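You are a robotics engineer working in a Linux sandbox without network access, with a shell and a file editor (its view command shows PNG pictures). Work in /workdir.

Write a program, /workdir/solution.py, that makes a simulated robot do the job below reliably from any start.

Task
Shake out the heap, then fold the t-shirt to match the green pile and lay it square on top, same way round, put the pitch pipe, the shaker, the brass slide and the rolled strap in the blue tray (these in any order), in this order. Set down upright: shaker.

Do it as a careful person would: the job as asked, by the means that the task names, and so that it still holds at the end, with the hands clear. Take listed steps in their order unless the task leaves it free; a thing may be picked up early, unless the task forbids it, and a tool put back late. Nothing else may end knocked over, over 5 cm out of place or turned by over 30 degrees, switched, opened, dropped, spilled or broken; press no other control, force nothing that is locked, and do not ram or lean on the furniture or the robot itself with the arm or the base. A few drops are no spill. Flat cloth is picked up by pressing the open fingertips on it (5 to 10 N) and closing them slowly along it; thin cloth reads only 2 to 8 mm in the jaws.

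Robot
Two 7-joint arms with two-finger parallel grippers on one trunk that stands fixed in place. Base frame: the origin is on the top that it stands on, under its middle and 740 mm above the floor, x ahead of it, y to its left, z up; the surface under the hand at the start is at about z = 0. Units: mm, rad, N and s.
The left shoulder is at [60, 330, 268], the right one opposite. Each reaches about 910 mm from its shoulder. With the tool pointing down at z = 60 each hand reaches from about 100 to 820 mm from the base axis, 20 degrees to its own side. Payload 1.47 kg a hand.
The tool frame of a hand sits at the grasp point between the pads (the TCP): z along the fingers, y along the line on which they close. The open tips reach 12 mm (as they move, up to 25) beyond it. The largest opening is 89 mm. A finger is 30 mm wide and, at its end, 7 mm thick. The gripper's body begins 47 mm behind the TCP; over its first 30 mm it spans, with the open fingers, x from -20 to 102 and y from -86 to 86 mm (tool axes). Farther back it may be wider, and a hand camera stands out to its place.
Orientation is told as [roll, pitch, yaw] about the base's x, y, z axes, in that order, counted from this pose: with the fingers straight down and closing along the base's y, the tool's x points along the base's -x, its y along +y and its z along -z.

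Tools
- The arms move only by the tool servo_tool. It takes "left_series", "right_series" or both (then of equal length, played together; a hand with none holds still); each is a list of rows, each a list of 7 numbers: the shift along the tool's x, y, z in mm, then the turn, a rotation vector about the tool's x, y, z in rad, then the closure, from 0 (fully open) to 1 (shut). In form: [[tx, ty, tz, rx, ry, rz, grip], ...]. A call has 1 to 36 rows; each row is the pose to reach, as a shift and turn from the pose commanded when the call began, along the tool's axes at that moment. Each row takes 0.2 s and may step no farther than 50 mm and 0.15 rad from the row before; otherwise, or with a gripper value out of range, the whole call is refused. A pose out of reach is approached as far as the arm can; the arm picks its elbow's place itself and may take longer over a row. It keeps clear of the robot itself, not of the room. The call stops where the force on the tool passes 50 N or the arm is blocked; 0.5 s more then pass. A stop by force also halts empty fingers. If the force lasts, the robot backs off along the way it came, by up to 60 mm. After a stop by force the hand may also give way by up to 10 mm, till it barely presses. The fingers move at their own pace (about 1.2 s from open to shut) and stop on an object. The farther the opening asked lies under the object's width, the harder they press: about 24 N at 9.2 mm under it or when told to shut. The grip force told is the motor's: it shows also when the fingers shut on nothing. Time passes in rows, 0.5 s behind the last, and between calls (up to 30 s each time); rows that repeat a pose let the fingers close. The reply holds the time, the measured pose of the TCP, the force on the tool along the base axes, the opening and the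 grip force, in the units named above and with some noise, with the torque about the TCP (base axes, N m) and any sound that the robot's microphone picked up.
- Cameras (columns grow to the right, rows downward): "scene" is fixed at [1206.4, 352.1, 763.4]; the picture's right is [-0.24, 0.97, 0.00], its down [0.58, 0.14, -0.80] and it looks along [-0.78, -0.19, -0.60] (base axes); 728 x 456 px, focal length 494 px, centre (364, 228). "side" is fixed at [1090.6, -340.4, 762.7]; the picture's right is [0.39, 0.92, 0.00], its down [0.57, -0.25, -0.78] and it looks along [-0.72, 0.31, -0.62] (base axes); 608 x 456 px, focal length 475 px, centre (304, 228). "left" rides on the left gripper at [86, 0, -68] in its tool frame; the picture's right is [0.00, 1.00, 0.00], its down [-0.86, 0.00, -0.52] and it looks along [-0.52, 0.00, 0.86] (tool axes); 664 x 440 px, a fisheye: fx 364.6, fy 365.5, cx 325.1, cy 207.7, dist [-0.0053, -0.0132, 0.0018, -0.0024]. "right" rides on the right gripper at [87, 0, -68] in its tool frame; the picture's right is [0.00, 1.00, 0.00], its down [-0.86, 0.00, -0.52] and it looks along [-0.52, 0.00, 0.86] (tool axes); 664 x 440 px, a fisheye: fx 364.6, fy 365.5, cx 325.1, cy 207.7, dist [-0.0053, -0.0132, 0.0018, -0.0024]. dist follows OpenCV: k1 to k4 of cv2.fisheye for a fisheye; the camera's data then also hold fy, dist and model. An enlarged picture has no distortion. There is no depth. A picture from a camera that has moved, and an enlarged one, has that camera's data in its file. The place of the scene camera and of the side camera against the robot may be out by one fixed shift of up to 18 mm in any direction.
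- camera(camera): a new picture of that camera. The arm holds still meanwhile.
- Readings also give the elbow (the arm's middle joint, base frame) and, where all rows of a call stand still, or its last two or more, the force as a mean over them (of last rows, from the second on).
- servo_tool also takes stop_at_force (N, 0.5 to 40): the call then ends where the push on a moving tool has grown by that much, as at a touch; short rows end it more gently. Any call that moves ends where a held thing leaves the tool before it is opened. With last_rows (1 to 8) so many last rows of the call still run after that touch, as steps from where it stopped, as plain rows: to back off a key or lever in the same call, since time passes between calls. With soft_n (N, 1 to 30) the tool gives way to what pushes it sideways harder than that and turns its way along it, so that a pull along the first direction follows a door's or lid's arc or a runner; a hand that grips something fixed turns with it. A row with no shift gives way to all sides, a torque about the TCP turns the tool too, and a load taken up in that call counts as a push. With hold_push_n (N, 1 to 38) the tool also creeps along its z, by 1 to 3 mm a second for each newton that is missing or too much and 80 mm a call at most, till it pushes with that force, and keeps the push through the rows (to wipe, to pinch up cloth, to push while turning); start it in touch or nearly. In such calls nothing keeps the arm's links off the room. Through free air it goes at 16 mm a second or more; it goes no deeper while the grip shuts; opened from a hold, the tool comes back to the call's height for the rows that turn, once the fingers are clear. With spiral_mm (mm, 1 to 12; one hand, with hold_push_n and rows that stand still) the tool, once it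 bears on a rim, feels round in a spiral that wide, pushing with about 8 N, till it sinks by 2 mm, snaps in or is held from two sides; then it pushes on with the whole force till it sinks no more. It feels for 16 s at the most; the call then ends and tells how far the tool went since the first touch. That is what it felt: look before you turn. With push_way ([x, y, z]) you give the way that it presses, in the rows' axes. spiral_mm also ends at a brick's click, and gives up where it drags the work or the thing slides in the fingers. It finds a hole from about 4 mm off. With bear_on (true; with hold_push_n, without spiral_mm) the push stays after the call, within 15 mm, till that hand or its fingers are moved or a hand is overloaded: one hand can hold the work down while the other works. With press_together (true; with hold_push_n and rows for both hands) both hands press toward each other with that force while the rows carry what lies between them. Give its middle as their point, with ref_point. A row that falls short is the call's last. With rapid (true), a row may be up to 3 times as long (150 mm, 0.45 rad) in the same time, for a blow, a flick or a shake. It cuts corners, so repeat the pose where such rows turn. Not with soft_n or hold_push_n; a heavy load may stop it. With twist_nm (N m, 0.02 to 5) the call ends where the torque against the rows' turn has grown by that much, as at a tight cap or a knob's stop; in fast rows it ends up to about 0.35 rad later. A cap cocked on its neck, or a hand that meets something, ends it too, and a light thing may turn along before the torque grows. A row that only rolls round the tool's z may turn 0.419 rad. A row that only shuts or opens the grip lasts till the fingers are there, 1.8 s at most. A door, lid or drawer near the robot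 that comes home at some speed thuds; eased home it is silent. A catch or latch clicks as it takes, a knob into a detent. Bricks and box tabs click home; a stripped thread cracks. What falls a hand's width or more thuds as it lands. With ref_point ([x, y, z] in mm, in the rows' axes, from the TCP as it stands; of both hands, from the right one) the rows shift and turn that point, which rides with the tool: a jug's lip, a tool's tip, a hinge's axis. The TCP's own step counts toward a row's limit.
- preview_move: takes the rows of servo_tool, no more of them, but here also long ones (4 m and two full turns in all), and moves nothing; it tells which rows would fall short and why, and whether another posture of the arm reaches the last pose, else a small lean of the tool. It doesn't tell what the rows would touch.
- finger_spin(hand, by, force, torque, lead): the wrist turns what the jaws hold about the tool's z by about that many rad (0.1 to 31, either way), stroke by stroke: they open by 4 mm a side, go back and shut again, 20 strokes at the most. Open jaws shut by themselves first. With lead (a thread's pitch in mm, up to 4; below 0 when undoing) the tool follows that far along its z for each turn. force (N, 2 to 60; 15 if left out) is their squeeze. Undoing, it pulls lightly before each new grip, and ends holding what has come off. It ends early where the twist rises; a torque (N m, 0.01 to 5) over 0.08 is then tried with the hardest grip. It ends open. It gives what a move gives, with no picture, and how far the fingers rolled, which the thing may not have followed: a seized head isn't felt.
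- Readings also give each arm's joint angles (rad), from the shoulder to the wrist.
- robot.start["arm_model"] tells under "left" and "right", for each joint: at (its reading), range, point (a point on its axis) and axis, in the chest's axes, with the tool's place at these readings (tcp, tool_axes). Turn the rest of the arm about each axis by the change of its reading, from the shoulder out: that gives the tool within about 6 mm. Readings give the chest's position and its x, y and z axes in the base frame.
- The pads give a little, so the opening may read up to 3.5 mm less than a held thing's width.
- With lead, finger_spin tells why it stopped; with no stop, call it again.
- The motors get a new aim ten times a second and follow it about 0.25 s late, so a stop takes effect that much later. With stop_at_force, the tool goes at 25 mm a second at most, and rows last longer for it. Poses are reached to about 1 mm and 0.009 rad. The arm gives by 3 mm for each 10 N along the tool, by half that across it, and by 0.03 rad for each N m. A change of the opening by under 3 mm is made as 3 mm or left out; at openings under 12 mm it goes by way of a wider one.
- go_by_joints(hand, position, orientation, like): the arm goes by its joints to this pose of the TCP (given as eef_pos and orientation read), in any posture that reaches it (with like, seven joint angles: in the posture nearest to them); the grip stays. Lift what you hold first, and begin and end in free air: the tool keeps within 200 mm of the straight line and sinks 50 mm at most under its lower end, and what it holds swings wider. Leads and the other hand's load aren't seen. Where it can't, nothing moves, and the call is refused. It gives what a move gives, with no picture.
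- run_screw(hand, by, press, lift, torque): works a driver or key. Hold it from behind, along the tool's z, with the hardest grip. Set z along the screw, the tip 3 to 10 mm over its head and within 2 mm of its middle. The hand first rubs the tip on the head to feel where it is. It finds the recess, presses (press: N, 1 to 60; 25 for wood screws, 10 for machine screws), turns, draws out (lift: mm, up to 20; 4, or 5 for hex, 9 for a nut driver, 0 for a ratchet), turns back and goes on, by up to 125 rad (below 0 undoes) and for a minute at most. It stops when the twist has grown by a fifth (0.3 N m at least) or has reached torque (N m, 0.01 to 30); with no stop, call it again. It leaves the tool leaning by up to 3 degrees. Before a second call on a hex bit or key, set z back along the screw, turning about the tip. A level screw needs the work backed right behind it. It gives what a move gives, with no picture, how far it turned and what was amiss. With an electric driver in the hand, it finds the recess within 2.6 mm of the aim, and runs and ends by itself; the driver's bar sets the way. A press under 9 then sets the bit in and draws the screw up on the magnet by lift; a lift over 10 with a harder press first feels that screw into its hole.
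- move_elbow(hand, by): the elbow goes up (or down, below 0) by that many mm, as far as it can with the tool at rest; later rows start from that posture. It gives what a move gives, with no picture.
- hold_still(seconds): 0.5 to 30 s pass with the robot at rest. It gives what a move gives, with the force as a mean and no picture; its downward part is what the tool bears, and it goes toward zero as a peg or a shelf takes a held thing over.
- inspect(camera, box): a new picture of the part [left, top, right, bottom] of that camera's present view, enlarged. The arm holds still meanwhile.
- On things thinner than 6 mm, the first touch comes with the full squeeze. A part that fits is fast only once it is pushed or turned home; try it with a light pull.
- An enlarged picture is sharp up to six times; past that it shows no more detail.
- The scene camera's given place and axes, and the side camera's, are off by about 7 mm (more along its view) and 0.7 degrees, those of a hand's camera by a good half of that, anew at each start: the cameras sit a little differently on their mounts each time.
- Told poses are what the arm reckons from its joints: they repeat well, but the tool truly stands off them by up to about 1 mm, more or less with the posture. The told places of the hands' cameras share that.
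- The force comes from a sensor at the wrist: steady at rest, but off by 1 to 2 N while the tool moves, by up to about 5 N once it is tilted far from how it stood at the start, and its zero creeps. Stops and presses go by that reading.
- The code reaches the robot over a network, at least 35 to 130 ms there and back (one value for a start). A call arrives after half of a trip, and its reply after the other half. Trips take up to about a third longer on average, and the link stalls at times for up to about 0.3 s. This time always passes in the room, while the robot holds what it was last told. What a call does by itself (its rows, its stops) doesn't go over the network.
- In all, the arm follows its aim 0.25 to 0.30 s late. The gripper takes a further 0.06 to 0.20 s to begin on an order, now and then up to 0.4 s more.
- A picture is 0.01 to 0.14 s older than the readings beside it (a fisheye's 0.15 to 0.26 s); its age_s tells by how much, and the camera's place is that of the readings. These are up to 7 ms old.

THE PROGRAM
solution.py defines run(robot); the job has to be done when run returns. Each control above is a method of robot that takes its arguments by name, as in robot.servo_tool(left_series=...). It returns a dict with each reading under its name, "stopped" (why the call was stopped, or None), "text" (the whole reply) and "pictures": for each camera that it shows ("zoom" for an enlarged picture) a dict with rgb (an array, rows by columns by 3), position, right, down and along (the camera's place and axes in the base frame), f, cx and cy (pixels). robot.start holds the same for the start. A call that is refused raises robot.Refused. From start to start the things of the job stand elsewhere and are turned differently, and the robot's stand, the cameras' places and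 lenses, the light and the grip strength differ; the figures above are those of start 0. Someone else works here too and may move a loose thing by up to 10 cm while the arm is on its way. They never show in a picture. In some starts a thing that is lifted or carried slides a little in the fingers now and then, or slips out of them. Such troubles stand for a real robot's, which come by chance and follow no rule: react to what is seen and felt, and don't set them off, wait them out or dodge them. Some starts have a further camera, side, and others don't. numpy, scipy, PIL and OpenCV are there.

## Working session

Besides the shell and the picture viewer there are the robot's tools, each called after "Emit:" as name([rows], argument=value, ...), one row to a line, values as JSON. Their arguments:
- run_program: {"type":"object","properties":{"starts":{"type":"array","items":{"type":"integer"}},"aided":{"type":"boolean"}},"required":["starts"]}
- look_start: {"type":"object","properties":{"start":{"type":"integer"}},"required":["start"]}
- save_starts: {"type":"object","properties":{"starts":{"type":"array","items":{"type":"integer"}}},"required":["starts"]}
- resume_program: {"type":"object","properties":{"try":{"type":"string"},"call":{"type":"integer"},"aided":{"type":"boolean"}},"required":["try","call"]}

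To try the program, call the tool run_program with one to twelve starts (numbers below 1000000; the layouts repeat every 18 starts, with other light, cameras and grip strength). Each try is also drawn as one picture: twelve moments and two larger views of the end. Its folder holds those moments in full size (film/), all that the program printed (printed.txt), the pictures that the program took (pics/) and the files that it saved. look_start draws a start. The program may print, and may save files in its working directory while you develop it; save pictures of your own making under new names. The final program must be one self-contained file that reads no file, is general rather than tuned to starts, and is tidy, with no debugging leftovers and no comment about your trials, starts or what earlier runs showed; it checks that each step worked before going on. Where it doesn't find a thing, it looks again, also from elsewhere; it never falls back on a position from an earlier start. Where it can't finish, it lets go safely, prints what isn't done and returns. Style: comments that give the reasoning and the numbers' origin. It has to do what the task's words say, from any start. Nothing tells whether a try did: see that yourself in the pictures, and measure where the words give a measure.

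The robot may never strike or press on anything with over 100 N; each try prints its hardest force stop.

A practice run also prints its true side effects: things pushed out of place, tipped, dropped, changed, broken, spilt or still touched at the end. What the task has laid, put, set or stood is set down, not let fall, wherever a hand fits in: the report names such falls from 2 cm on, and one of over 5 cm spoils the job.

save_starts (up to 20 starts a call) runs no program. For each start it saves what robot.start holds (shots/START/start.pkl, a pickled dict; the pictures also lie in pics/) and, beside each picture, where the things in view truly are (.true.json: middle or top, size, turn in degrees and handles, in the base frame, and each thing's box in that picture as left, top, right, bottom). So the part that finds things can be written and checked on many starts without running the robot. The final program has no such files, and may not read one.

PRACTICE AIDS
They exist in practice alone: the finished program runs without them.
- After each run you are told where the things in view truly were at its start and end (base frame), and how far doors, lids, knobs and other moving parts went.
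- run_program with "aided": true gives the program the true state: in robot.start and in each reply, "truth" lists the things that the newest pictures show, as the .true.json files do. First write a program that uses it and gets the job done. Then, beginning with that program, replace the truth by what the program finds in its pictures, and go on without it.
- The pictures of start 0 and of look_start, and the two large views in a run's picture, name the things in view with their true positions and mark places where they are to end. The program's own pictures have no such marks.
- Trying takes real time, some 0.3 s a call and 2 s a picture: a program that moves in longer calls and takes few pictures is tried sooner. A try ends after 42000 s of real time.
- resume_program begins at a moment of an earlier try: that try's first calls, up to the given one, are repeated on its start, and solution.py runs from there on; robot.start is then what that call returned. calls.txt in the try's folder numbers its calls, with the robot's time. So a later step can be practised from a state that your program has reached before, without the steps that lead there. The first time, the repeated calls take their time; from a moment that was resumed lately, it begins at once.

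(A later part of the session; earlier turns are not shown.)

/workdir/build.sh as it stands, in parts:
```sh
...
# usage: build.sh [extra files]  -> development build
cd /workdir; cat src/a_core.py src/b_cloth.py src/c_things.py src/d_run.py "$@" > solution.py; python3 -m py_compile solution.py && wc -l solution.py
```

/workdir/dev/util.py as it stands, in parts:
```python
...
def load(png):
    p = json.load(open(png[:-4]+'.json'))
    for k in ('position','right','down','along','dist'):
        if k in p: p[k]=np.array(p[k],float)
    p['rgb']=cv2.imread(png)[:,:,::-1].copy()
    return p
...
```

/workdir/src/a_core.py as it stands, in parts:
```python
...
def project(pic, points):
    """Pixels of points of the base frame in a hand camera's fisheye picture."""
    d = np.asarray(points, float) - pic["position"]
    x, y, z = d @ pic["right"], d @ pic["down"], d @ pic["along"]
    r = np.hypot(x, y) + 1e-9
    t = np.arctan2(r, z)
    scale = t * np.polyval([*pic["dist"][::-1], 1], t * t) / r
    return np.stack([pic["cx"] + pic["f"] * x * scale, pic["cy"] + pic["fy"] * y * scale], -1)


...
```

```bash
cd /workdir && for s in 133; do echo "=== $s"; sed -n '/^LAID/,$p' runs/014_start$s/log.txt | grep -vE "TRUTH|rapid|err tray|err pitch|err brass|err rolled" | sed -n '/grasp shaker/,$p' | cut -c1-230; done
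```

```text
=== 133
grasp shaker 4.7 [1. 0.] 0 59.6
   there shaker 0.94
  t=235.4 dt=1.1 wall=3 n=2  l:[172.8, 576.0, 86.4] e=1 F[0.1, 0.1, 0.0] w=52.8
  t=237.0 dt=1.6 wall=5 n=8 {'stop_at_force': 6} l:[173.0, 576.0, 71.8] e=23 F[0.0, 0.2, -0.2] w=52.8 stopped in row 5 (left hand): the force on the tool changed by as much as was asked; the commanded pose now lies on the row's li
TROUBLE the fingers met something beside the shaker
  t=238.2 dt=1.2 wall=3 n=1  l:[173.0, 576.0, 71.7] e=0 F[-0.1, 0.2, -0.1] w=70.0
   see ('rolle', 0.9, [359.0, 722.0], None) ('shake', 80.6, [439.0, 1020.0], array([1., 0.])) ('shake', 0.9, [145.0, 621.0], None) ('pitch', 15.5, [130.0, 1029.0], None) ('pitch', 16.6, [204.0, 1026.0], None) ('pitch', 5.7, [56.0,
SKETCH 19 things [ 60.   304.95] (580, 760) 18:48:00
   err shaker [1.02 0.09] 0
   see ('rolle', 1.6, [357.0, 726.0], None) ('shake', 87.5, [390.0, 1110.0], array([1., 0.])) ('brass', 1.3, [431.0, 650.0], None) ('pitch', 17.4, [88.0, 1194.0], None) ('pitch', 28.3, [165.0, 1168.0], None) ('pitch', 4.6, [94.0, 
SKETCH 20 things [ 60.   474.75] (580, 760) 18:48:08
grasp shaker 4.5 [1. 0.] 0 70.0
   there shaker 0.89
  t=245.9 dt=1.0 wall=3 n=2  l:[144.6, 620.8, 87.1] e=1 F[-0.3, 0.2, 0.2] w=52.8
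  t=248.1 dt=2.2 wall=6 n=8 {'stop_at_force': 6} l:[144.2, 620.8, 48.1] e=1 F[0.1, 0.0, 0.1] w=52.8
  t=249.6 dt=1.5 wall=4 n=1  l:[144.5, 620.7, 48.9] e=1 F[-0.1, 0.1, 0.6] w=35.6
  t=251.1 dt=1.5 wall=5 n=11  l:[185.4, 626.9, 92.8] e=176 F[0.0, -0.1, 0.4] w=0.0 stopped in row 5 (left hand): the held thing left the tool; the commanded pose is now the measured one
TROUBLE a move was stopped: stopped in row 5 (left hand): the held thing left the tool; the commanded pose is now the measured one
  t=253.3 dt=2.2 wall=5 n=1  l:[185.4, 626.9, 92.7] e=0 F[0.0, -0.2, 0.4] w=70.4
   see ('rolle', 0.7, [358.0, 723.0], None) ('shake', 80.7, [436.0, 1024.0], array([1., 0.])) ('shake', 1.8, [146.0, 580.0], array([0., 1.])) ('pitch', 15.3, [128.0, 1035.0], None) ('pitch', 17.0, [202.0, 1030.0], None) ('pitch', 
SKETCH 21 things [ 60.   309.24] (580, 760) 18:48:45
   err shaker [2.23 4.39] 90
   see ('rolle', 1.6, [357.0, 726.0], None) ('shake', 86.8, [389.0, 1113.0], array([1., 0.])) ('shake', 2.7, [146.0, 574.0], array([0., 1.])) ('brass', 1.3, [430.0, 651.0], None) ('pitch', 17.4, [86.0, 1198.0], None) ('pitch', 5.4
SKETCH 22 things [ 60.   479.04] (580, 760) 18:48:51
   err shaker [ 2.42 -1.64] 90
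grasp shaker 1.6 [0. 1.] -0.2 109.3
   there shaker 0.76
  t=260.2 dt=1.2 wall=3 n=2  l:[146.0, 582.7, 70.9] e=1 F[-0.3, 0.1, 0.3] w=53.2
  t=262.4 dt=2.2 wall=7 n=8 {'stop_at_force': 6} l:[146.2, 583.0, 34.9] e=1 F[0.1, -0.6, 0.0] w=53.2
  t=263.8 dt=1.4 wall=4 n=1  l:[146.3, 583.0, 35.5] e=0 F[0.2, -0.2, 0.4] w=35.6
  t=265.1 dt=1.3 wall=4 n=18  l:[161.2, 588.1, 79.0] e=212 F[-0.2, -0.2, 0.4] w=0.0 stopped in row 5 (left hand): the held thing left the tool; the commanded pose is now the measured one
TROUBLE a move was stopped: stopped in row 5 (left hand): the held thing left the tool; the commanded pose is now the measured one
  t=266.9 dt=1.8 wall=5 n=1  l:[161.4, 588.0, 78.9] e=0 F[-0.1, -0.3, 0.5] w=69.6
   see ('rolle', 0.8, [357.0, 723.0], None) ('shake', 80.3, [436.0, 1022.0], array([1., 0.])) ('shake', 2.0, [148.0, 568.0], array([0., 1.])) ('pitch', 15.2, [127.0, 1030.0], None) ('pitch', 16.5, [201.0, 1027.0], None) ('pitch', 
SKETCH 23 things [ 60.   305.16] (580, 760) 18:49:32
   err shaker [1.26 3.64] 90
   see ('rolle', 1.6, [357.0, 726.0], None) ('shake', 83.9, [392.0, 1115.0], array([1., 0.])) ('shake', 1.7, [149.0, 564.0], array([0., 1.])) ('brass', 1.3, [431.0, 651.0], None) ('brass', 5.4, [194.0, 985.0], None) ('pitch', 18.1
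SKETCH 24 things [ 60.   474.77] (580, 760) 18:49:38
   err shaker [1.74 0.01] 90
grasp shaker 1.5 [0. 1.] -0.2 107.2
   there shaker 0.78
  t=274.2 dt=1.0 wall=2 n=2  l:[148.7, 570.3, 70.7] e=1 F[-0.3, -0.2, 0.0] w=52.4
  t=276.5 dt=2.3 wall=5 n=8 {'stop_at_force': 6} l:[148.1, 570.7, 35.9] e=1 F[-0.1, -0.2, 0.4] w=52.4
  t=277.9 dt=1.4 wall=4 n=1  l:[148.0, 570.5, 35.7] e=0 F[-0.1, -0.2, 0.9] w=35.6
  t=282.9 dt=5.0 wall=17 n=18  l:[362.5, 653.3, 79.1] e=1 F[0.1, 0.0, -0.3] w=35.6
  t=286.5 dt=3.6 wall=12 n=15 {'stop_at_force': 3} l:[363.3, 653.5, 39.6] e=5 F[0.2, 0.2, 0.3] w=35.6 stopped in row 15 (left hand): the force on the tool changed by as much as was asked; the commanded pose now lies on the row's l
   set shaker True 0.295339477619585
  t=287.5 dt=1.0 wall=4 n=1  l:[363.2, 653.5, 39.5] e=0 F[0.0, 0.2, 0.1] w=45.6
  t=288.5 dt=1.0 wall=3 n=2  l:[363.5, 652.9, 110.0] e=1 F[0.3, -0.2, 0.3] w=45.6
   see ('rolle', 0.8, [358.0, 720.0], None) ('shake', 80.9, [434.0, 1019.0], array([1., 0.])) ('brass', 1.9, [356.0, 654.0], array([1., 0.])) ('pitch', 15.4, [127.0, 1027.0], None) ('pitch', 16.5, [201.0, 1025.0], None) ('pitch', 
SKETCH 25 things [ 60.   302.56] (580, 760) 18:50:40
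   see ('rolle', 1.6, [357.0, 726.0], None) ('shake', 84.2, [392.0, 1114.0], array([1., 0.])) ('brass', 2.8, [356.0, 656.0], array([0.97, 0.26])) ('brass', 1.3, [431.0, 651.0], None) ('brass', 6.0, [194.0, 984.0], None) ('pitch', 
SKETCH 26 things [ 60.   472.76] (580, 760) 18:50:46
   see ('rolle', 1.8, [356.0, 718.0], None) ('shake', 1.9, [352.0, 642.0], None) ('pitch', 0.6, [429.0, 716.0], None)
SKETCH 27 things [ 60.   113.35] (580, 760) 18:50:54
   err shaker [ -5.29 -10.85] 90
LEFT OUT []
```

```bash
cd /workdir && python3 - <<'EOF'
import cv2,glob,numpy as np,json,sys
sys.path.insert(0,'dev')
fs=sorted(glob.glob('runs/014_start133/pics/*_left.png'))[-14:]
print(fs)
ims=[]
for f in fs:
    im=cv2.imread(f); h=cv2.cvtColor(im,cv2.COLOR_BGR2HSV)
    m=np.uint8((h[...,0]>20)&(h[...,0]<35)&(h[...,1]>190)&(h[...,2]>120))
    n,l,st,c=cv2.connectedComponentsWithStats(cv2.morphologyEx(m,cv2.MORPH_OPEN,np.ones((3,3))))
    if n<2: continue
    k=1+np.argmax(st[1:,4]); x,y=c[k].astype(int); R=int(max(45,1.3*np.sqrt(st[k,4])))
    cr=cv2.copyMakeBorder(im,R,R,R,R,0)[y:y+2*R,x:x+2*R]
    cr=cv2.resize(cr,(300,300),interpolation=cv2.INTER_CUBIC); cv2.putText(cr,f[-12:-4],(3,15),0,0.5,(255,255,255),1); ims.append(cr)
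while len(ims)%5: ims.append(np.zeros((300,300,3),np.uint8))
cv2.imwrite('viz/m.jpg',np.vstack([np.hstack(ims[i:i+5]) for i in range(0,len(ims),5)]))
EOF
grep -h -A12 '"shaker"' shots/0/pics/*left*.true.json shots/0/pics/*scene*.true.json 2>/dev/null | head -40
```

```text
['runs/014_start133/pics/197_left.png', 'runs/014_start133/pics/200_left.png', 'runs/014_start133/pics/205_left.png', 'runs/014_start133/pics/208_left.png', 'runs/014_start133/pics/211_left.png', 'runs/014_start133/pics/218_left.png', 'runs/014_start133/pics/221_left.png', 'runs/014_start133/pics/226_left.png', 'runs/014_start133/pics/233_left.png', 'runs/014_start133/pics/236_left.png', 'runs/014_start133/pics/241_left.png', 'runs/014_start133/pics/251_left.png', 'runs/014_start133/pics/253_left.png', 'runs/014_start133/pics/255_left.png']
{"time_s": 0.0, "things": [{"name": "green t-shirt", "centre": [620.0, -365.0, 34.0], "corners": [[614.0, -474.0, 9.0], [723.0, -385.0, 2.0], [541.0, -265.0, 5.0], [512.0, -349.0, 13.0]], "top_z": 120.0, "own_corners": [[551.0, -367.0, 2.0], [607.0, -366.0, 1.0], [652.0, -457.0, 1.0], [558.0, -285.0, 5.0]], "lies_open": 0.21, "neck": [712.0, -367.0, 2.0], "box": [-56, 289, -1, 368]}, {"name": "pitch pipe", "centre": [236.0, 471.0, 9.0], "size": [52.0, 52.0, 17.0], "yaw": -90.0, "tilt": 0, "foot_top_z": [0.0, 17.0], "box": [128, 199, 163, 235]}, {"name": "lesson box", "top": [454.0, 429.0, 4.0], "size": [144.0, 154.0], "yaw": -92.0}, {"name": "shaker", "centre": [219.0, 401.0, 26.0], "size": [36.0, 36.0, 52.0], "yaw": -100.0, "tilt": 0, "foot_top_z": [0.0, 52.0], "box": [80, 195, 115, 234]}, {"name": "brass slide", "centre": [298.0, 468.0, 25.0], "size": [25.0, 24.0, 50.0], "yaw": -85.0, "tilt": 0, "foot_top_z": [0.0, 50.0], "box": [135, 240, 165, 275]}, {"name": "rolled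 strap", "centre": [320.0, 366.0, 20.0], "size": [46.0, 46.0, 40.0], "yaw": -90.0, "tilt": 0, "foot_top_z": [0.0, 40.0], "box": [85, 245, 121, 283]}, {"name": "folded green t-shirt", "centre": [318.0, -247.0, 39.0], "size": [189.0, 229.0, 21.0], "yaw": -71.0, "tilt": 0, "foot_top_z": [29.0, 50.0]}, {"name": "folded green t-shirt", "centre": [316.0, -242.0, 18.0], "size": [189.0, 229.0, 21.0], "yaw": -74.0, "tilt": 0, "foot_top_z": [6.0, 30.0]}, {"name": "shirt board", "centre": [314.0, -245.0, 4.0], "size": [220.0, 260.0, 8.0], "yaw": -73.0, "tilt": 0, "foot_top_z": [0.0, 8.0], "box": [-27, 258, -18, 278]}]}
--
{"time_s": 0.0, "things": [{"name": "green t-shirt", "centre": [620.0, -365.0, 34.0], "corners": [[614.0, -474.0, 9.0], [723.0, -385.0, 2.0], [541.0, -265.0, 5.0], [512.0, -349.0, 13.0]], "top_z": 120.0, "own_corners": [[551.0, -367.0, 2.0], [607.0, -366.0, 1.0], [652.0, -457.0, 1.0], [558.0, -285.0, 5.0]], "lies_open": 0.21, "neck": [712.0, -367.0, 2.0], "box": [39, 257, 162, 341]}, {"name": "pitch pipe", "centre": [236.0, 471.0, 9.0], "size": [52.0, 52.0, 17.0], "yaw": -90.0, "tilt": 0, "foot_top_z": [0.0, 17.0], "box": [495, 242, 518, 259]}, {"name": "lesson box", "top": [454.0, 429.0, 4.0], "size": [144.0, 154.0], "yaw": -92.0}, {"name": "shaker", "centre": [219.0, 401.0, 26.0], "size": [36.0, 36.0, 52.0], "yaw": -100.0, "tilt": 0, "foot_top_z": [0.0, 52.0], "box": [470, 224, 487, 249]}, {"name": "brass slide", "centre": [298.0, 468.0, 25.0], "size": [25.0, 24.0, 50.0], "yaw": -85.0, "tilt": 0, "foot_top_z": [0.0, 50.0], "box": [499, 250, 514, 274]}, {"name": "rolled strap", "centre": [320.0, 366.0, 20.0], "size": [46.0, 46.0, 40.0], "yaw": -90.0, "tilt": 0, "foot_top_z": [0.0, 40.0], "box": [449, 250, 472, 274]}, {"name": "folded green t-shirt", "centre": [318.0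, -247.0, 39.0], "size": [189.0, 229.0, 21.0], "yaw": -71.0, "tilt": 0, "foot_top_z": [29.0, 50.0], "box": [170, 191, 252, 246]}, {"name": "folded green t-shirt", "centre": [316.0, -242.0, 18.0], "size": [189.0, 229.0, 21.0], "yaw": -74.0, "tilt": 0, "foot_top_z": [6.0, 30.0], "box": [173, 198, 256, 251]}, {"name": "shirt board", "centre": [314.0, -245.0, 4.0], "size": [220.0, 260.0, 8.0], "yaw": -73.0, "tilt": 0, "foot_top_z": [0.0, 8.0], "box": [161, 197, 267, 263]}]}Traceback (most recent call last):
  File "<stdin>", line 15, in <module>
    return _nx.concatenate(arrs, 0, dtype=dtype, casting=casting)
           ~~~~~~~~~~~~~~~^^^^^^^^^^^^^^^^^^^^^^^^^^^^^^^^^^^^^^^
ValueError: need at least one array to concatenate
```

View /workdir/viz/m.jpg

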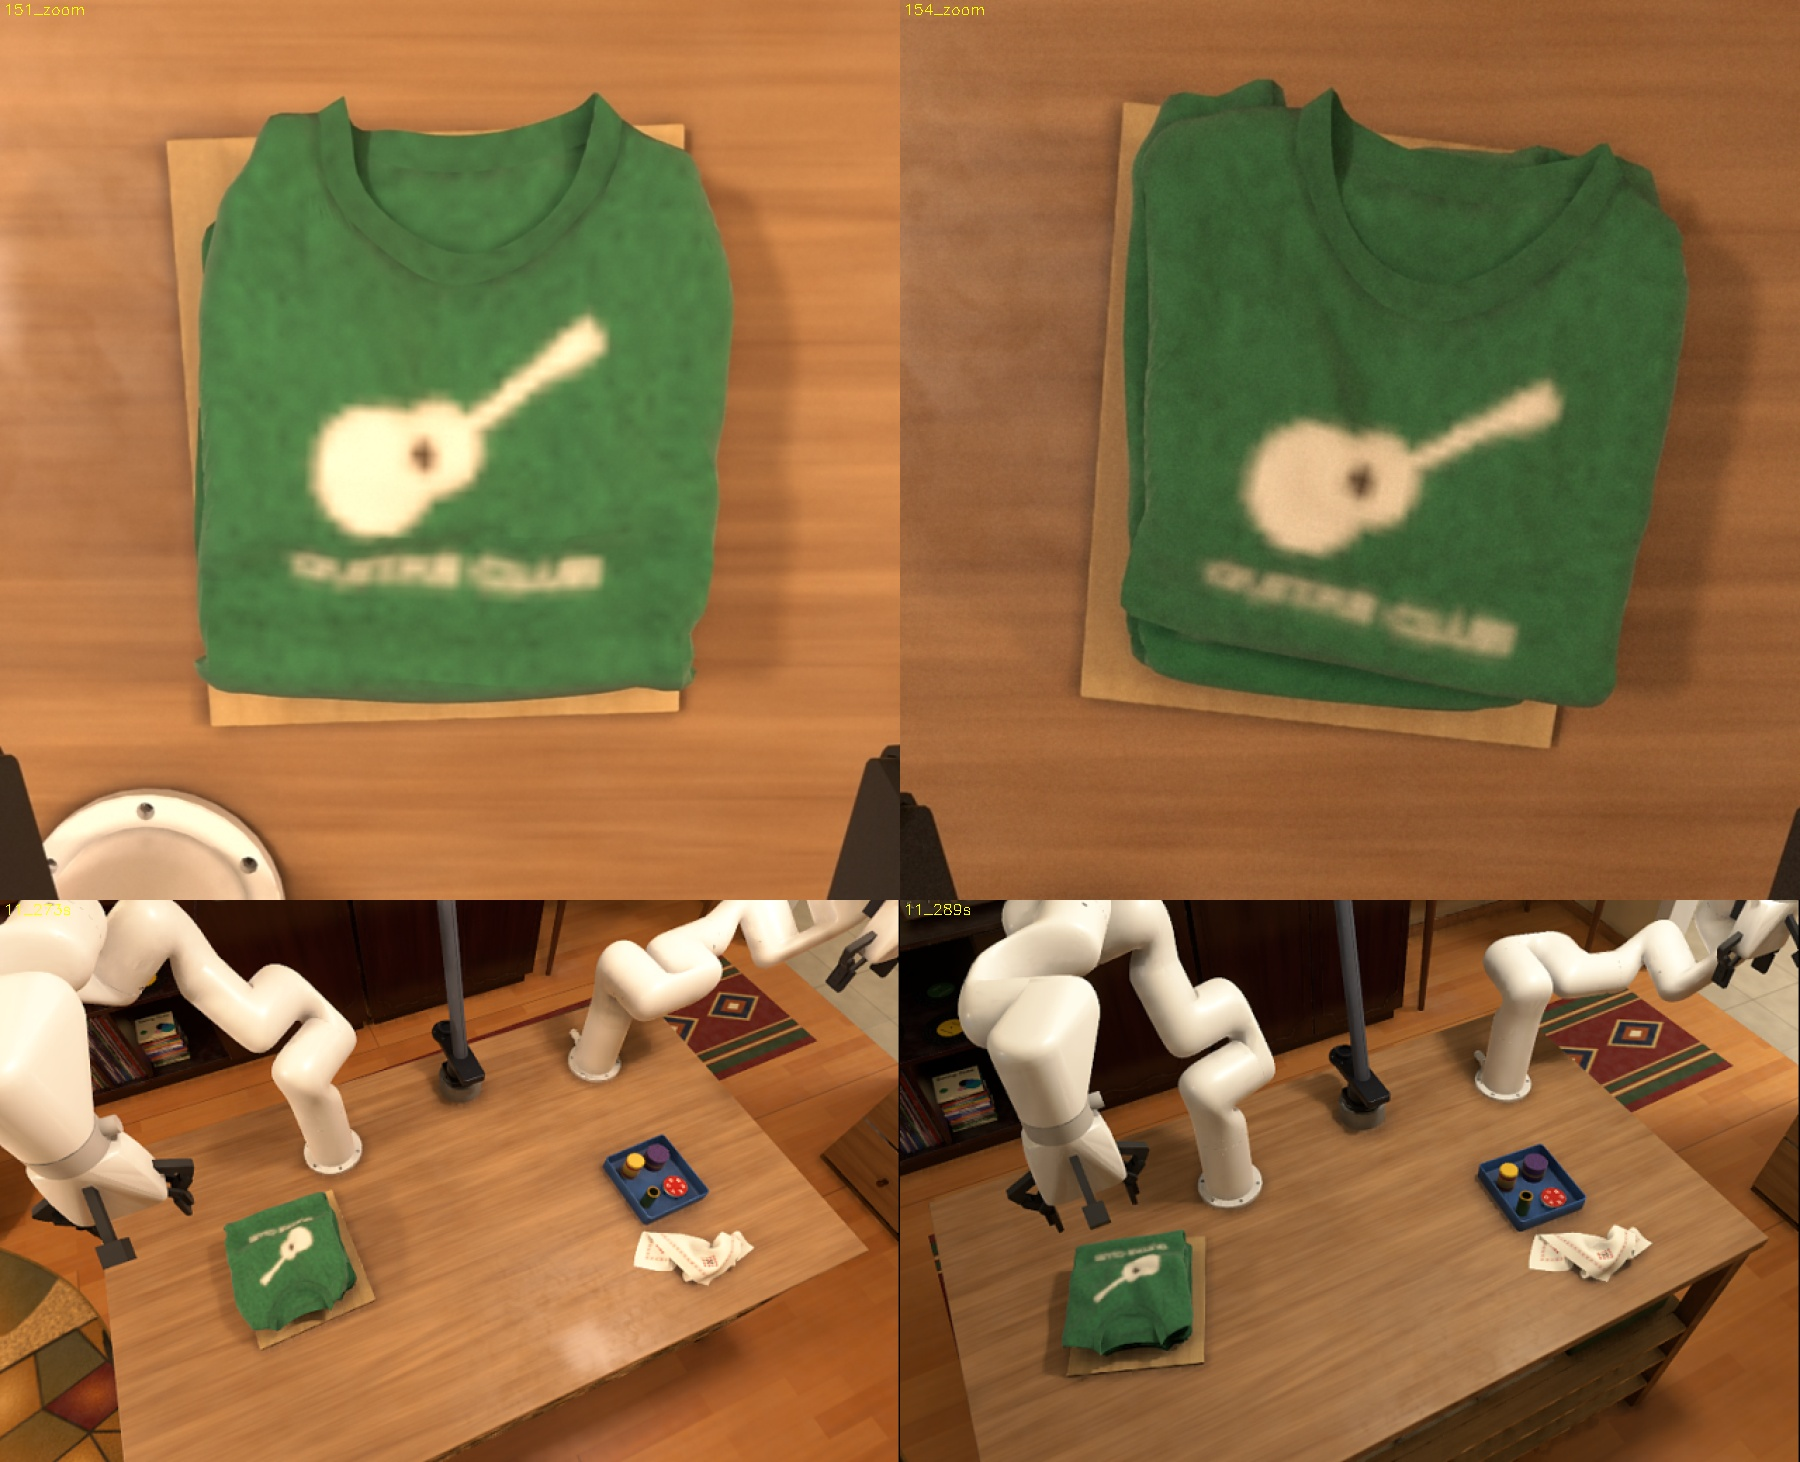

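```bash
cd /workdir && cat dev/util.py | head -30; python3 - <<'EOF'
import cv2,glob,numpy as np,json,sys
sys.path.insert(0,'dev'); sys.path.insert(0,'.')
from util import load
import importlib.util
src=open('src/a_core.py').read()
src='\n'.join(l for l in src.split('\n') if not l.endswith('#D'))
g={}; exec(src,g)
spots={197:(172,573,26),205:(144,621,26),211:(144,621,26),218:(144,576,18),221:(144,576,18),226:(144,576,18),233:(147,565,18),241:(147,565,18),251:(357,653,22),253:(357,653,22),255:(357,653,22)}
ims=[]
for n,p in spots.items():
    f=f'runs/014_start133/pics/{n}_left.png'
    pic=load(f[:-4]) if True else None
    x,y=g['project'](pic,np.array(p,float)).astype(int); R=int(365*55/np.linalg.norm(pic['position']-np.array(p)))
    im=cv2.imread(f)
    cr=cv2.copyMakeBorder(im,R,R,R,R,0)[y:y+2*R,x:x+2*R]
    cr=cv2.resize(cr,(320,320),interpolation=cv2.INTER_CUBIC); cv2.putText(cr,str(n),(3,15),0,0.5,(255,255,255),1); ims.append(cr)
while len(ims)%4: ims.append(np.zeros((320,320,3),np.uint8))
cv2.imwrite('viz/m2.jpg',np.vstack([np.hstack(ims[i:i+4]) for i in range(0,len(ims),4)]))
EOF
```

```text
import json, sys, glob, os
sys.path.insert(0,'/workdir/dev')
from base import *
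def load(png):
    p = json.load(open(png[:-4]+'.json'))
    for k in ('position','right','down','along','dist'):
        if k in p: p[k]=np.array(p[k],float)
    p['rgb']=cv2.imread(png)[:,:,::-1].copy()
    return p
def ortho(pic, x0,x1,y0,y1, z=0, s=1.0):
    # rows: x from far (x1) to near (x0); cols: y from left (y1) to right (y0)
    X,Y=np.meshgrid(np.arange(x1,x0,-1/s),np.arange(y1,y0,-1/s),indexing='ij')
    uv=project(pic,np.stack([X,Y,np.full_like(X,z)],-1)).astype(np.float32)
    return cv2.remap(pic['rgb'],uv[...,0],uv[...,1],cv2.INTER_LINEAR)Traceback (most recent call last):
  File "<stdin>", line 12, in <module>
  File "/workdir/dev/util.py", line 5, in load
    p = json.load(open(png[:-4]+'.json'))
                  ~~~~^^^^^^^^^^^^^^^^^^
FileNotFoundError: [Errno 2] No such file or directory: 'runs/014_start133/pics/197_.json'
```

```bash
cd /workdir && python3 - <<'EOF'
import cv2,glob,numpy as np,json,sys
sys.path.insert(0,'dev'); sys.path.insert(0,'.')
from util import load
src=open('src/a_core.py').read()
src='\n'.join(l for l in src.split('\n') if not l.endswith('#D'))
g={}; exec(src,g)
spots={197:(172,573,26),205:(144,621,26),211:(144,621,26),218:(144,576,18),221:(144,576,18),226:(144,576,18),233:(147,565,18),241:(147,565,18),251:(357,653,22),253:(357,653,22),255:(357,653,22)}
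ims=[]
for n,p in spots.items():
    f=f'runs/014_start133/pics/{n}_left.png'
    pic=load(f)
    x,y=g['project'](pic,np.array(p,float)).astype(int); R=int(365*55/np.linalg.norm(pic['position']-np.array(p)))
    im=cv2.imread(f)
    cr=cv2.copyMakeBorder(im,R,R,R,R,0)[y:y+2*R,x:x+2*R]
    cr=cv2.resize(cr,(320,320),interpolation=cv2.INTER_CUBIC); cv2.putText(cr,str(n),(3,15),0,0.5,(255,255,255),1); ims.append(cr)
while len(ims)%4: ims.append(np.zeros((320,320,3),np.uint8))
cv2.imwrite('viz/m2.jpg',np.vstack([np.hstack(ims[i:i+4]) for i in range(0,len(ims),4)]))
EOF
```

```text
(no output)
```

View /workdir/viz/m2.jpg

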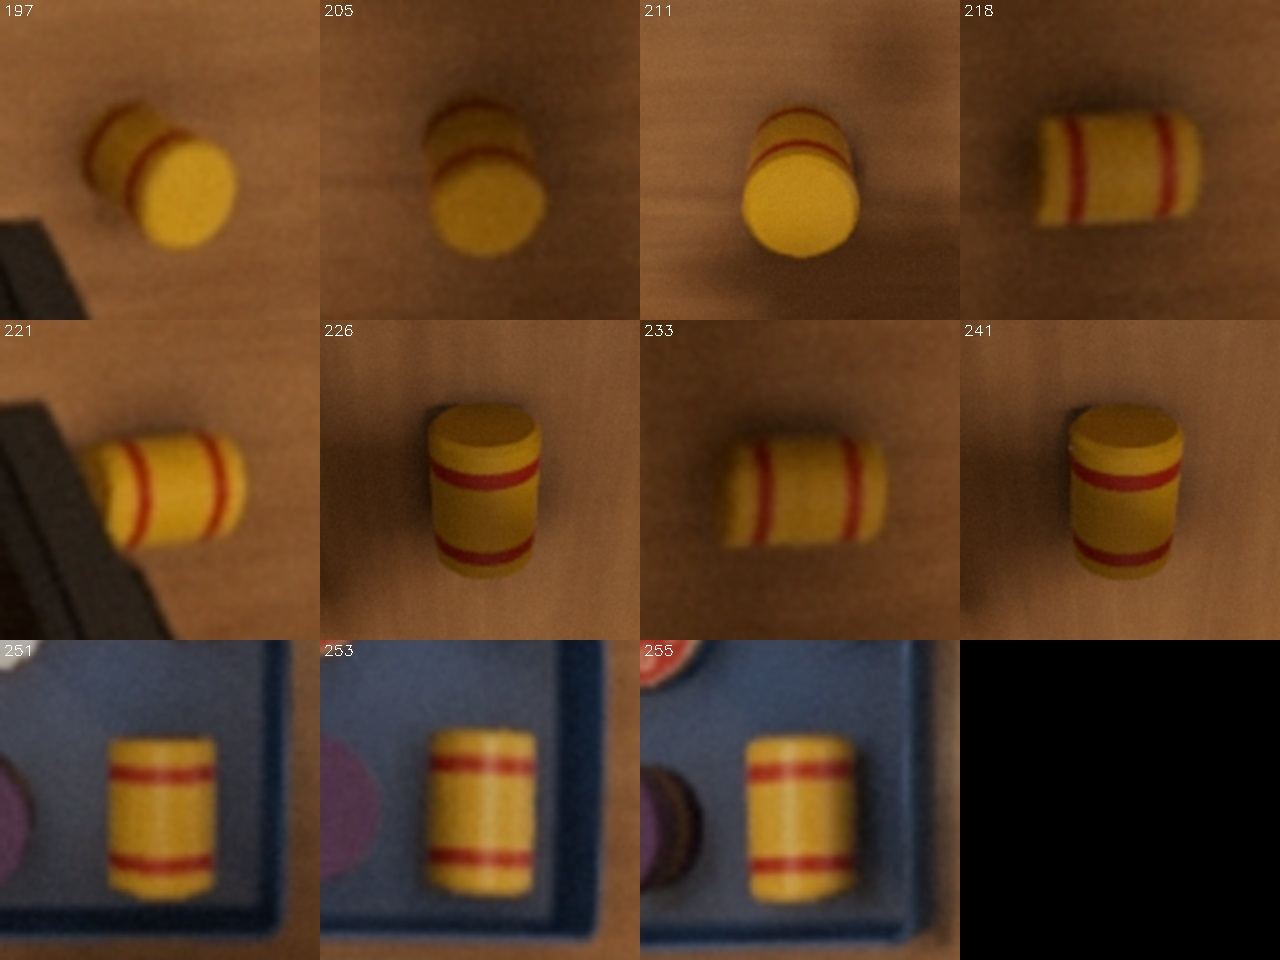

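```bash
cd /workdir && grep -h "^   set " runs/012_*/log.txt runs/014_*/log.txt | awk '{printf "%s:%s:%.1f  ", $2, $(NF-1), $NF} END {print ""}'; grep -H "left the tool" runs/012_*/log.txt | grep -v TROUBLE | cut -c1-150; grep -h TROUBLE runs/012_*/log.txt | sort | uniq -c; cat src/t_dry.py src/t_things.py; cat dev/fake2.py
```

```text
rolled:True:0.1  brass:True:0.2  pitch:True:1.4  shaker:True:-1.0  brass:True:0.2  rolled:True:-0.3  pitch:True:-0.0  shaker:True:1.0  brass:True:-0.3  rolled:True:-0.5  shaker:True:-0.1  pitch:True:-1.5  brass:True:0.0  brass:True:-0.4  rolled:True:-0.1  pitch:True:0.3  shaker:True:0.7  brass:True:-0.5  rolled:True:0.4  shaker:True:0.4  pitch:True:-0.4  brass:True:-0.6  rolled:True:0.2  pitch:True:-0.3  shaker:True:0.1  brass:True:-0.1  rolled:True:0.1  shaker:True:-0.1  pitch:True:0.6  brass:True:-0.3  rolled:True:0.7  pitch:True:0.5  shaker:True:-0.4  brass:True:0.3  rolled:True:-0.0  pitch:True:-0.3  shaker:True:-0.3  brass:True:-0.1  rolled:True:0.1  shaker:True:-0.1  pitch:True:3.9  rolled:True:1.0  brass:True:-0.1  pitch:True:1.0  shaker:True:0.1  brass:True:0.9  rolled:True:-0.5  shaker:True:-0.2  pitch:True:0.6  brass:True:0.0  rolled:True:0.5  pitch:True:0.0  shaker:True:0.3  brass:True:0.7  rolled:True:-0.1  pitch:True:0.4  shaker:True:2.1  brass:True:1.3  rolled:True:0.4  pitch:True:0.3  shaker:True:-0.3  brass:True:0.3  rolled:True:-0.0  pitch:True:0.0  shaker:True:0.3  brass:True:1.2  rolled:True:-0.2  shaker:True:-0.3  pitch:True:0.5  brass:True:0.9  rolled:True:-0.3  shaker:True:0.2  pitch:True:-0.3  brass:True:1.5  rolled:True:0.2  shaker:True:0.3  pitch:True:0.5  brass:True:-0.4  rolled:True:0.1  pitch:True:-0.3  shaker:True:1.8  brass:True:0.9  rolled:True:-0.0  shaker:True:-0.7  pitch:True:0.1  
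runs/012_start23/log.txt:  t=34.8 dt=1.5 wall=6 n=10  l:[343.6, 405.4, 91.4] e=147 F[0.5, 0.3, -0.3] w=0.0 stopped in row 5 (left hand): the held thin
runs/012_start25/log.txt:  t=27.8 dt=1.4 wall=7 n=9  l:[293.1, 652.3, 91.0] e=135 F[-0.1, 0.2, 0.0] w=0.0 stopped in row 5 (left hand): the held thing
runs/012_start25/log.txt:  t=39.1 dt=1.5 wall=8 n=9  l:[312.4, 652.0, 90.9] e=117 F[0.1, 0.0, 0.2] w=0.0 stopped in row 5 (left hand): the held thing 
      3 TROUBLE a move was stopped: stopped in row 5 (left hand): the held thing left the tool; the commanded pose is now the measured one
     11 TROUBLE the brass slide has moved
      1 TROUBLE the rolled strap was missed
      2 TROUBLE the shaker was missed


VAR = {'dry': 1, 'end': 'collar'}
def run(robot):
    arms = Arms(robot)
    bench, heap, about = survey(arms)
    log(arms.truth.get('folded green t-shirt'))
    hem = min(bench.far - 35, 670) + 16
    body = Box(np.array([hem - 214, bench.lane]), AHEAD, 428, 312)
    outline = resample(body.centre + np.array([(214, 90), (-194, 90), (-214, 50), (-204, 0), (-214, -50), (-194, -90), (214, -90)]))
    for step in ('half', 'collar', 'fold'):
        t = time.time()
        try:
            if step == 'half':
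                fold_in_half(arms, bench, outline, body)
            else:
                VAR['end'] = step
                lay_on_pile(arms, bench, Box(np.array([hem + 14 - 108, bench.lane]), AHEAD, 217, 185), from_box(body, 214, 0))
        except Trouble as e:
            log('TROUBLE', step, e)
        log('took', step, round(time.time() - t))
def run(robot):
    arms = Arms(robot)
    arms.travel({h: [view_pose(h, np.array([400, SIDE[h] * 380]), 635)] * 2 for h in HANDS})
    tray, things = find_things(arms.picture('left'))
    plan = Plan(arms.picture('right'), 30)
    pile = max(plan.outlines(plan.green, 12000)[:2], key=box_fill)
    about = (tray.centre + np.mean([t.xy for t in things.values()], 0)) / 2
    arms.calibrate({'left': about, 'right': box_of(pile).centre})
    for hgt in (600, 400):
        plan = Plan(arms.look(box_of(pile).centre + [20, 0], hgt, 'right'), 47, mm=1.0)
        box = box_of(min(plan.outlines(plan.green, 12000), key=lambda c: distance(c.mean(0), pile.mean(0))))
        log('pile', box, round(np.degrees(heading(box.axis)), 1), arms.truth.get('folded green t-shirt'))
    left = fill_tray(arms, 'left', about + [50, 0])
    log('LEFT OUT', left)
    print('left out', left)
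"""Stand-in robot without physics. Paints a flat scene for each picture; the shirt's outline is scripted. Catches coding errors, endless loops and over-long rows."""
import sys, pickle, json, glob, os, time, numpy as np, cv2
sys.path.insert(0,'/workdir/dev')
from util import load
from scipy.spatial.transform import Rotation as Rot
D=np.diag([-1.,1,-1])
class Refused(Exception): pass
class Fake:
    Refused=Refused
    def __init__(s,n):
        s.start=pickle.load(open(f'/workdir/shots/{n%18}/start.pkl','rb')); s.st=dict(s.start); s.st['text']=''; s.st['stopped']=None; s.width=3; s.calls=0; s.low=1e9
    def servo_tool(s,**k):
        s.st=dict(s.st); lim=3 if k.get('rapid') else 1; s.calls+=1; assert s.calls<900
        s.st['stopped']='touch' if k.get('stop_at_force') in (1.5,2.5,3) else None
        for h in ('left','right'):
            rows=k.get(h+'_series')
            if not rows: continue
            assert len(rows)<=36 and np.isfinite(rows).all()
            prev=np.zeros(7)
            for r in rows:
                r=np.array(r); assert np.linalg.norm(r[:3]-prev[:3])<=50*lim,(r,prev)
                assert (Rot.from_rotvec(r[3:6])*Rot.from_rotvec(prev[3:6]).inv()).magnitude()<=0.15*lim,(r,prev); prev=r
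            if k.get('stop_at_force')==1.5: r[:3]*=.57
            if k.get('stop_at_force')==2.5: r[:3]*=.3
            R=Rot.from_euler('xyz',s.st[h+'_orientation']).as_matrix()@D
            s.st[h+'_eef_pos']=[float(v) for v in np.round(s.st[h+'_eef_pos']+R@r[:3],1)]
            s.st[h+'_orientation']=list(Rot.from_matrix(R@Rot.from_rotvec(r[3:6]).as_matrix()@D).as_euler('xyz'))
            s.st[h+'_width']=round(max(s.width,89*(1-r[6])),1); n=len(rows)
            s.st[h+'_force']=[0,0,5. if s.st[h+'_eef_pos'][2]<40 else 0.]
        s.st['t']+=0.2*n+0.6
        return s.st
    def camera(s,camera): return {'pictures':{camera:s.pic}}
    def inspect(s,camera,box): return {'pictures':{'zoom':None}}
    def hold_still(s,seconds): return s.st
    def preview_move(s,**k):
        if max(map(len,k.values()))>36: print('preview too long'); raise Refused()
        return {'text':'every row is in reach'}
def outline(G,run,n,k):
    fs=[f for f in sorted(glob.glob(f'/workdir/runs/{run}_start{n}/pics/*.png')) if ('left' in f or 'right' in f) and '000_' not in f]
    plan=G['Plan'](load(fs[k]),4); return plan,plan.outlines(plan.green,12000)[0]
def main(n):
    os.makedirs(f'/tmp/fake/x_start{n}',exist_ok=True); os.chdir(f'/tmp/fake/x_start{n}')
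    for f in glob.glob('*'): os.remove(f)
    G={}; exec(compile(open('/workdir/solution.py').read(),'solution.py','exec'),G); G['sketch']=lambda *a:None
    T={}
    for f in glob.glob(f'/workdir/shots/{n}/pics/*.true.json'):
        for t in json.load(open(f))['things']: T[t['name']]=t
    r=Fake(n); r.pic=load('/workdir/runs/010_start2/pics/002_left.png')
    P={0:(318,-247,19),1:(289,-328,-8),2:(291,-470,2),3:(363,-249,3),4:(335,-202,-21),5:(351,-368,-15),6:(315,-309,13),7:(275,-93,-6),9:(315,-446,-20),10:(330,-397,4),11:(347,-467,-6),12:(331,-386,24),13:(355,-366,-21),15:(305,-212,-2),16:(243,-573,-21)}.get(n,(300,-330,0))
    p=T.get('folded green t-shirt') or dict(centre=P,yaw=P[2]-90); pile=G['Box'](np.array(p['centre'][:2]),G['way_of'](np.radians(p['yaw']+90)),216,179)
    heap=np.array(T['green t-shirt']['centre'][:2]); names=[k.name for k in G['KINDS']]
    things={k.name:G['Thing'](k,np.array(T[k.name]['centre'][:2]),None) for k in G['KINDS']}
    tray=G['Box'](np.array(T['lesson box']['top'][:2]),G['AHEAD'],156,146)
    board=G['box_corners'](pile)[:,1].max()+20; lane=min((board+min(t.xy[1] for t in things.values())-25)/2,board+245); far=heap[0]+100
    def survey(arms):
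        for xy in (pile.centre,heap,tray.centre): arms.look(xy+[20,0],450)
        G['feel_height'](arms,pile.centre)
        return G['Bench'](pile,48,lane,far),heap,(tray.centre+things['shaker'].xy)/2
    script=[(2,3,heap)]+([(10,4,heap+[0,30]),(10,5,None)] if n in (10,11,12) else [])+[(2,4,None),(2,5,None),(2,6,None),(2,7,None),(2,8,None)]
    def see_shirt(arms,bench,about=None,height=635):
        arms.look(np.array((bench.far-255,bench.lane) if about is None else about),height)
        m,k,at=script.pop(0) if len(script)>1 else script[0]
        plan,o=outline(G,'010',m,k); see_shirt.plan=plan
        return (o-o.mean(0)+at if at is not None else o+[min(far-35,670)+16-650,lane+(117 if m==2 else 41)]),0
    def outline_near(arms,xy,level):
        arms.look(xy+[20,0],450); return G['resample'](G['box_corners'](pile if level>30 else G['Box'](np.array(xy),G['AHEAD'],218,186)))
    def survey_things(arms,hand,about,*a):
        arms.look(about,450,hand); return tray,dict(things)
    old=G['pick_up']
    def pick_up(arms,hand,thing,*a):
        r.width=thing.kind.diameter; things[thing.kind.name]=thing._replace(xy=G['from_box'](tray,*thing.kind.slot)); return old(arms,hand,thing,*a)
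    G.update(survey=survey,see_shirt=see_shirt,outline_near=outline_near,survey_things=survey_things,still_there=lambda *a:True,pick_up=pick_up)
    t=time.time(); G['run'](r); print(n,'ok calls',r.calls,'sim',round(r.st['t']),'cpu',round(time.time()-t,1))
for n in map(int,sys.argv[1:]): main(n)
```

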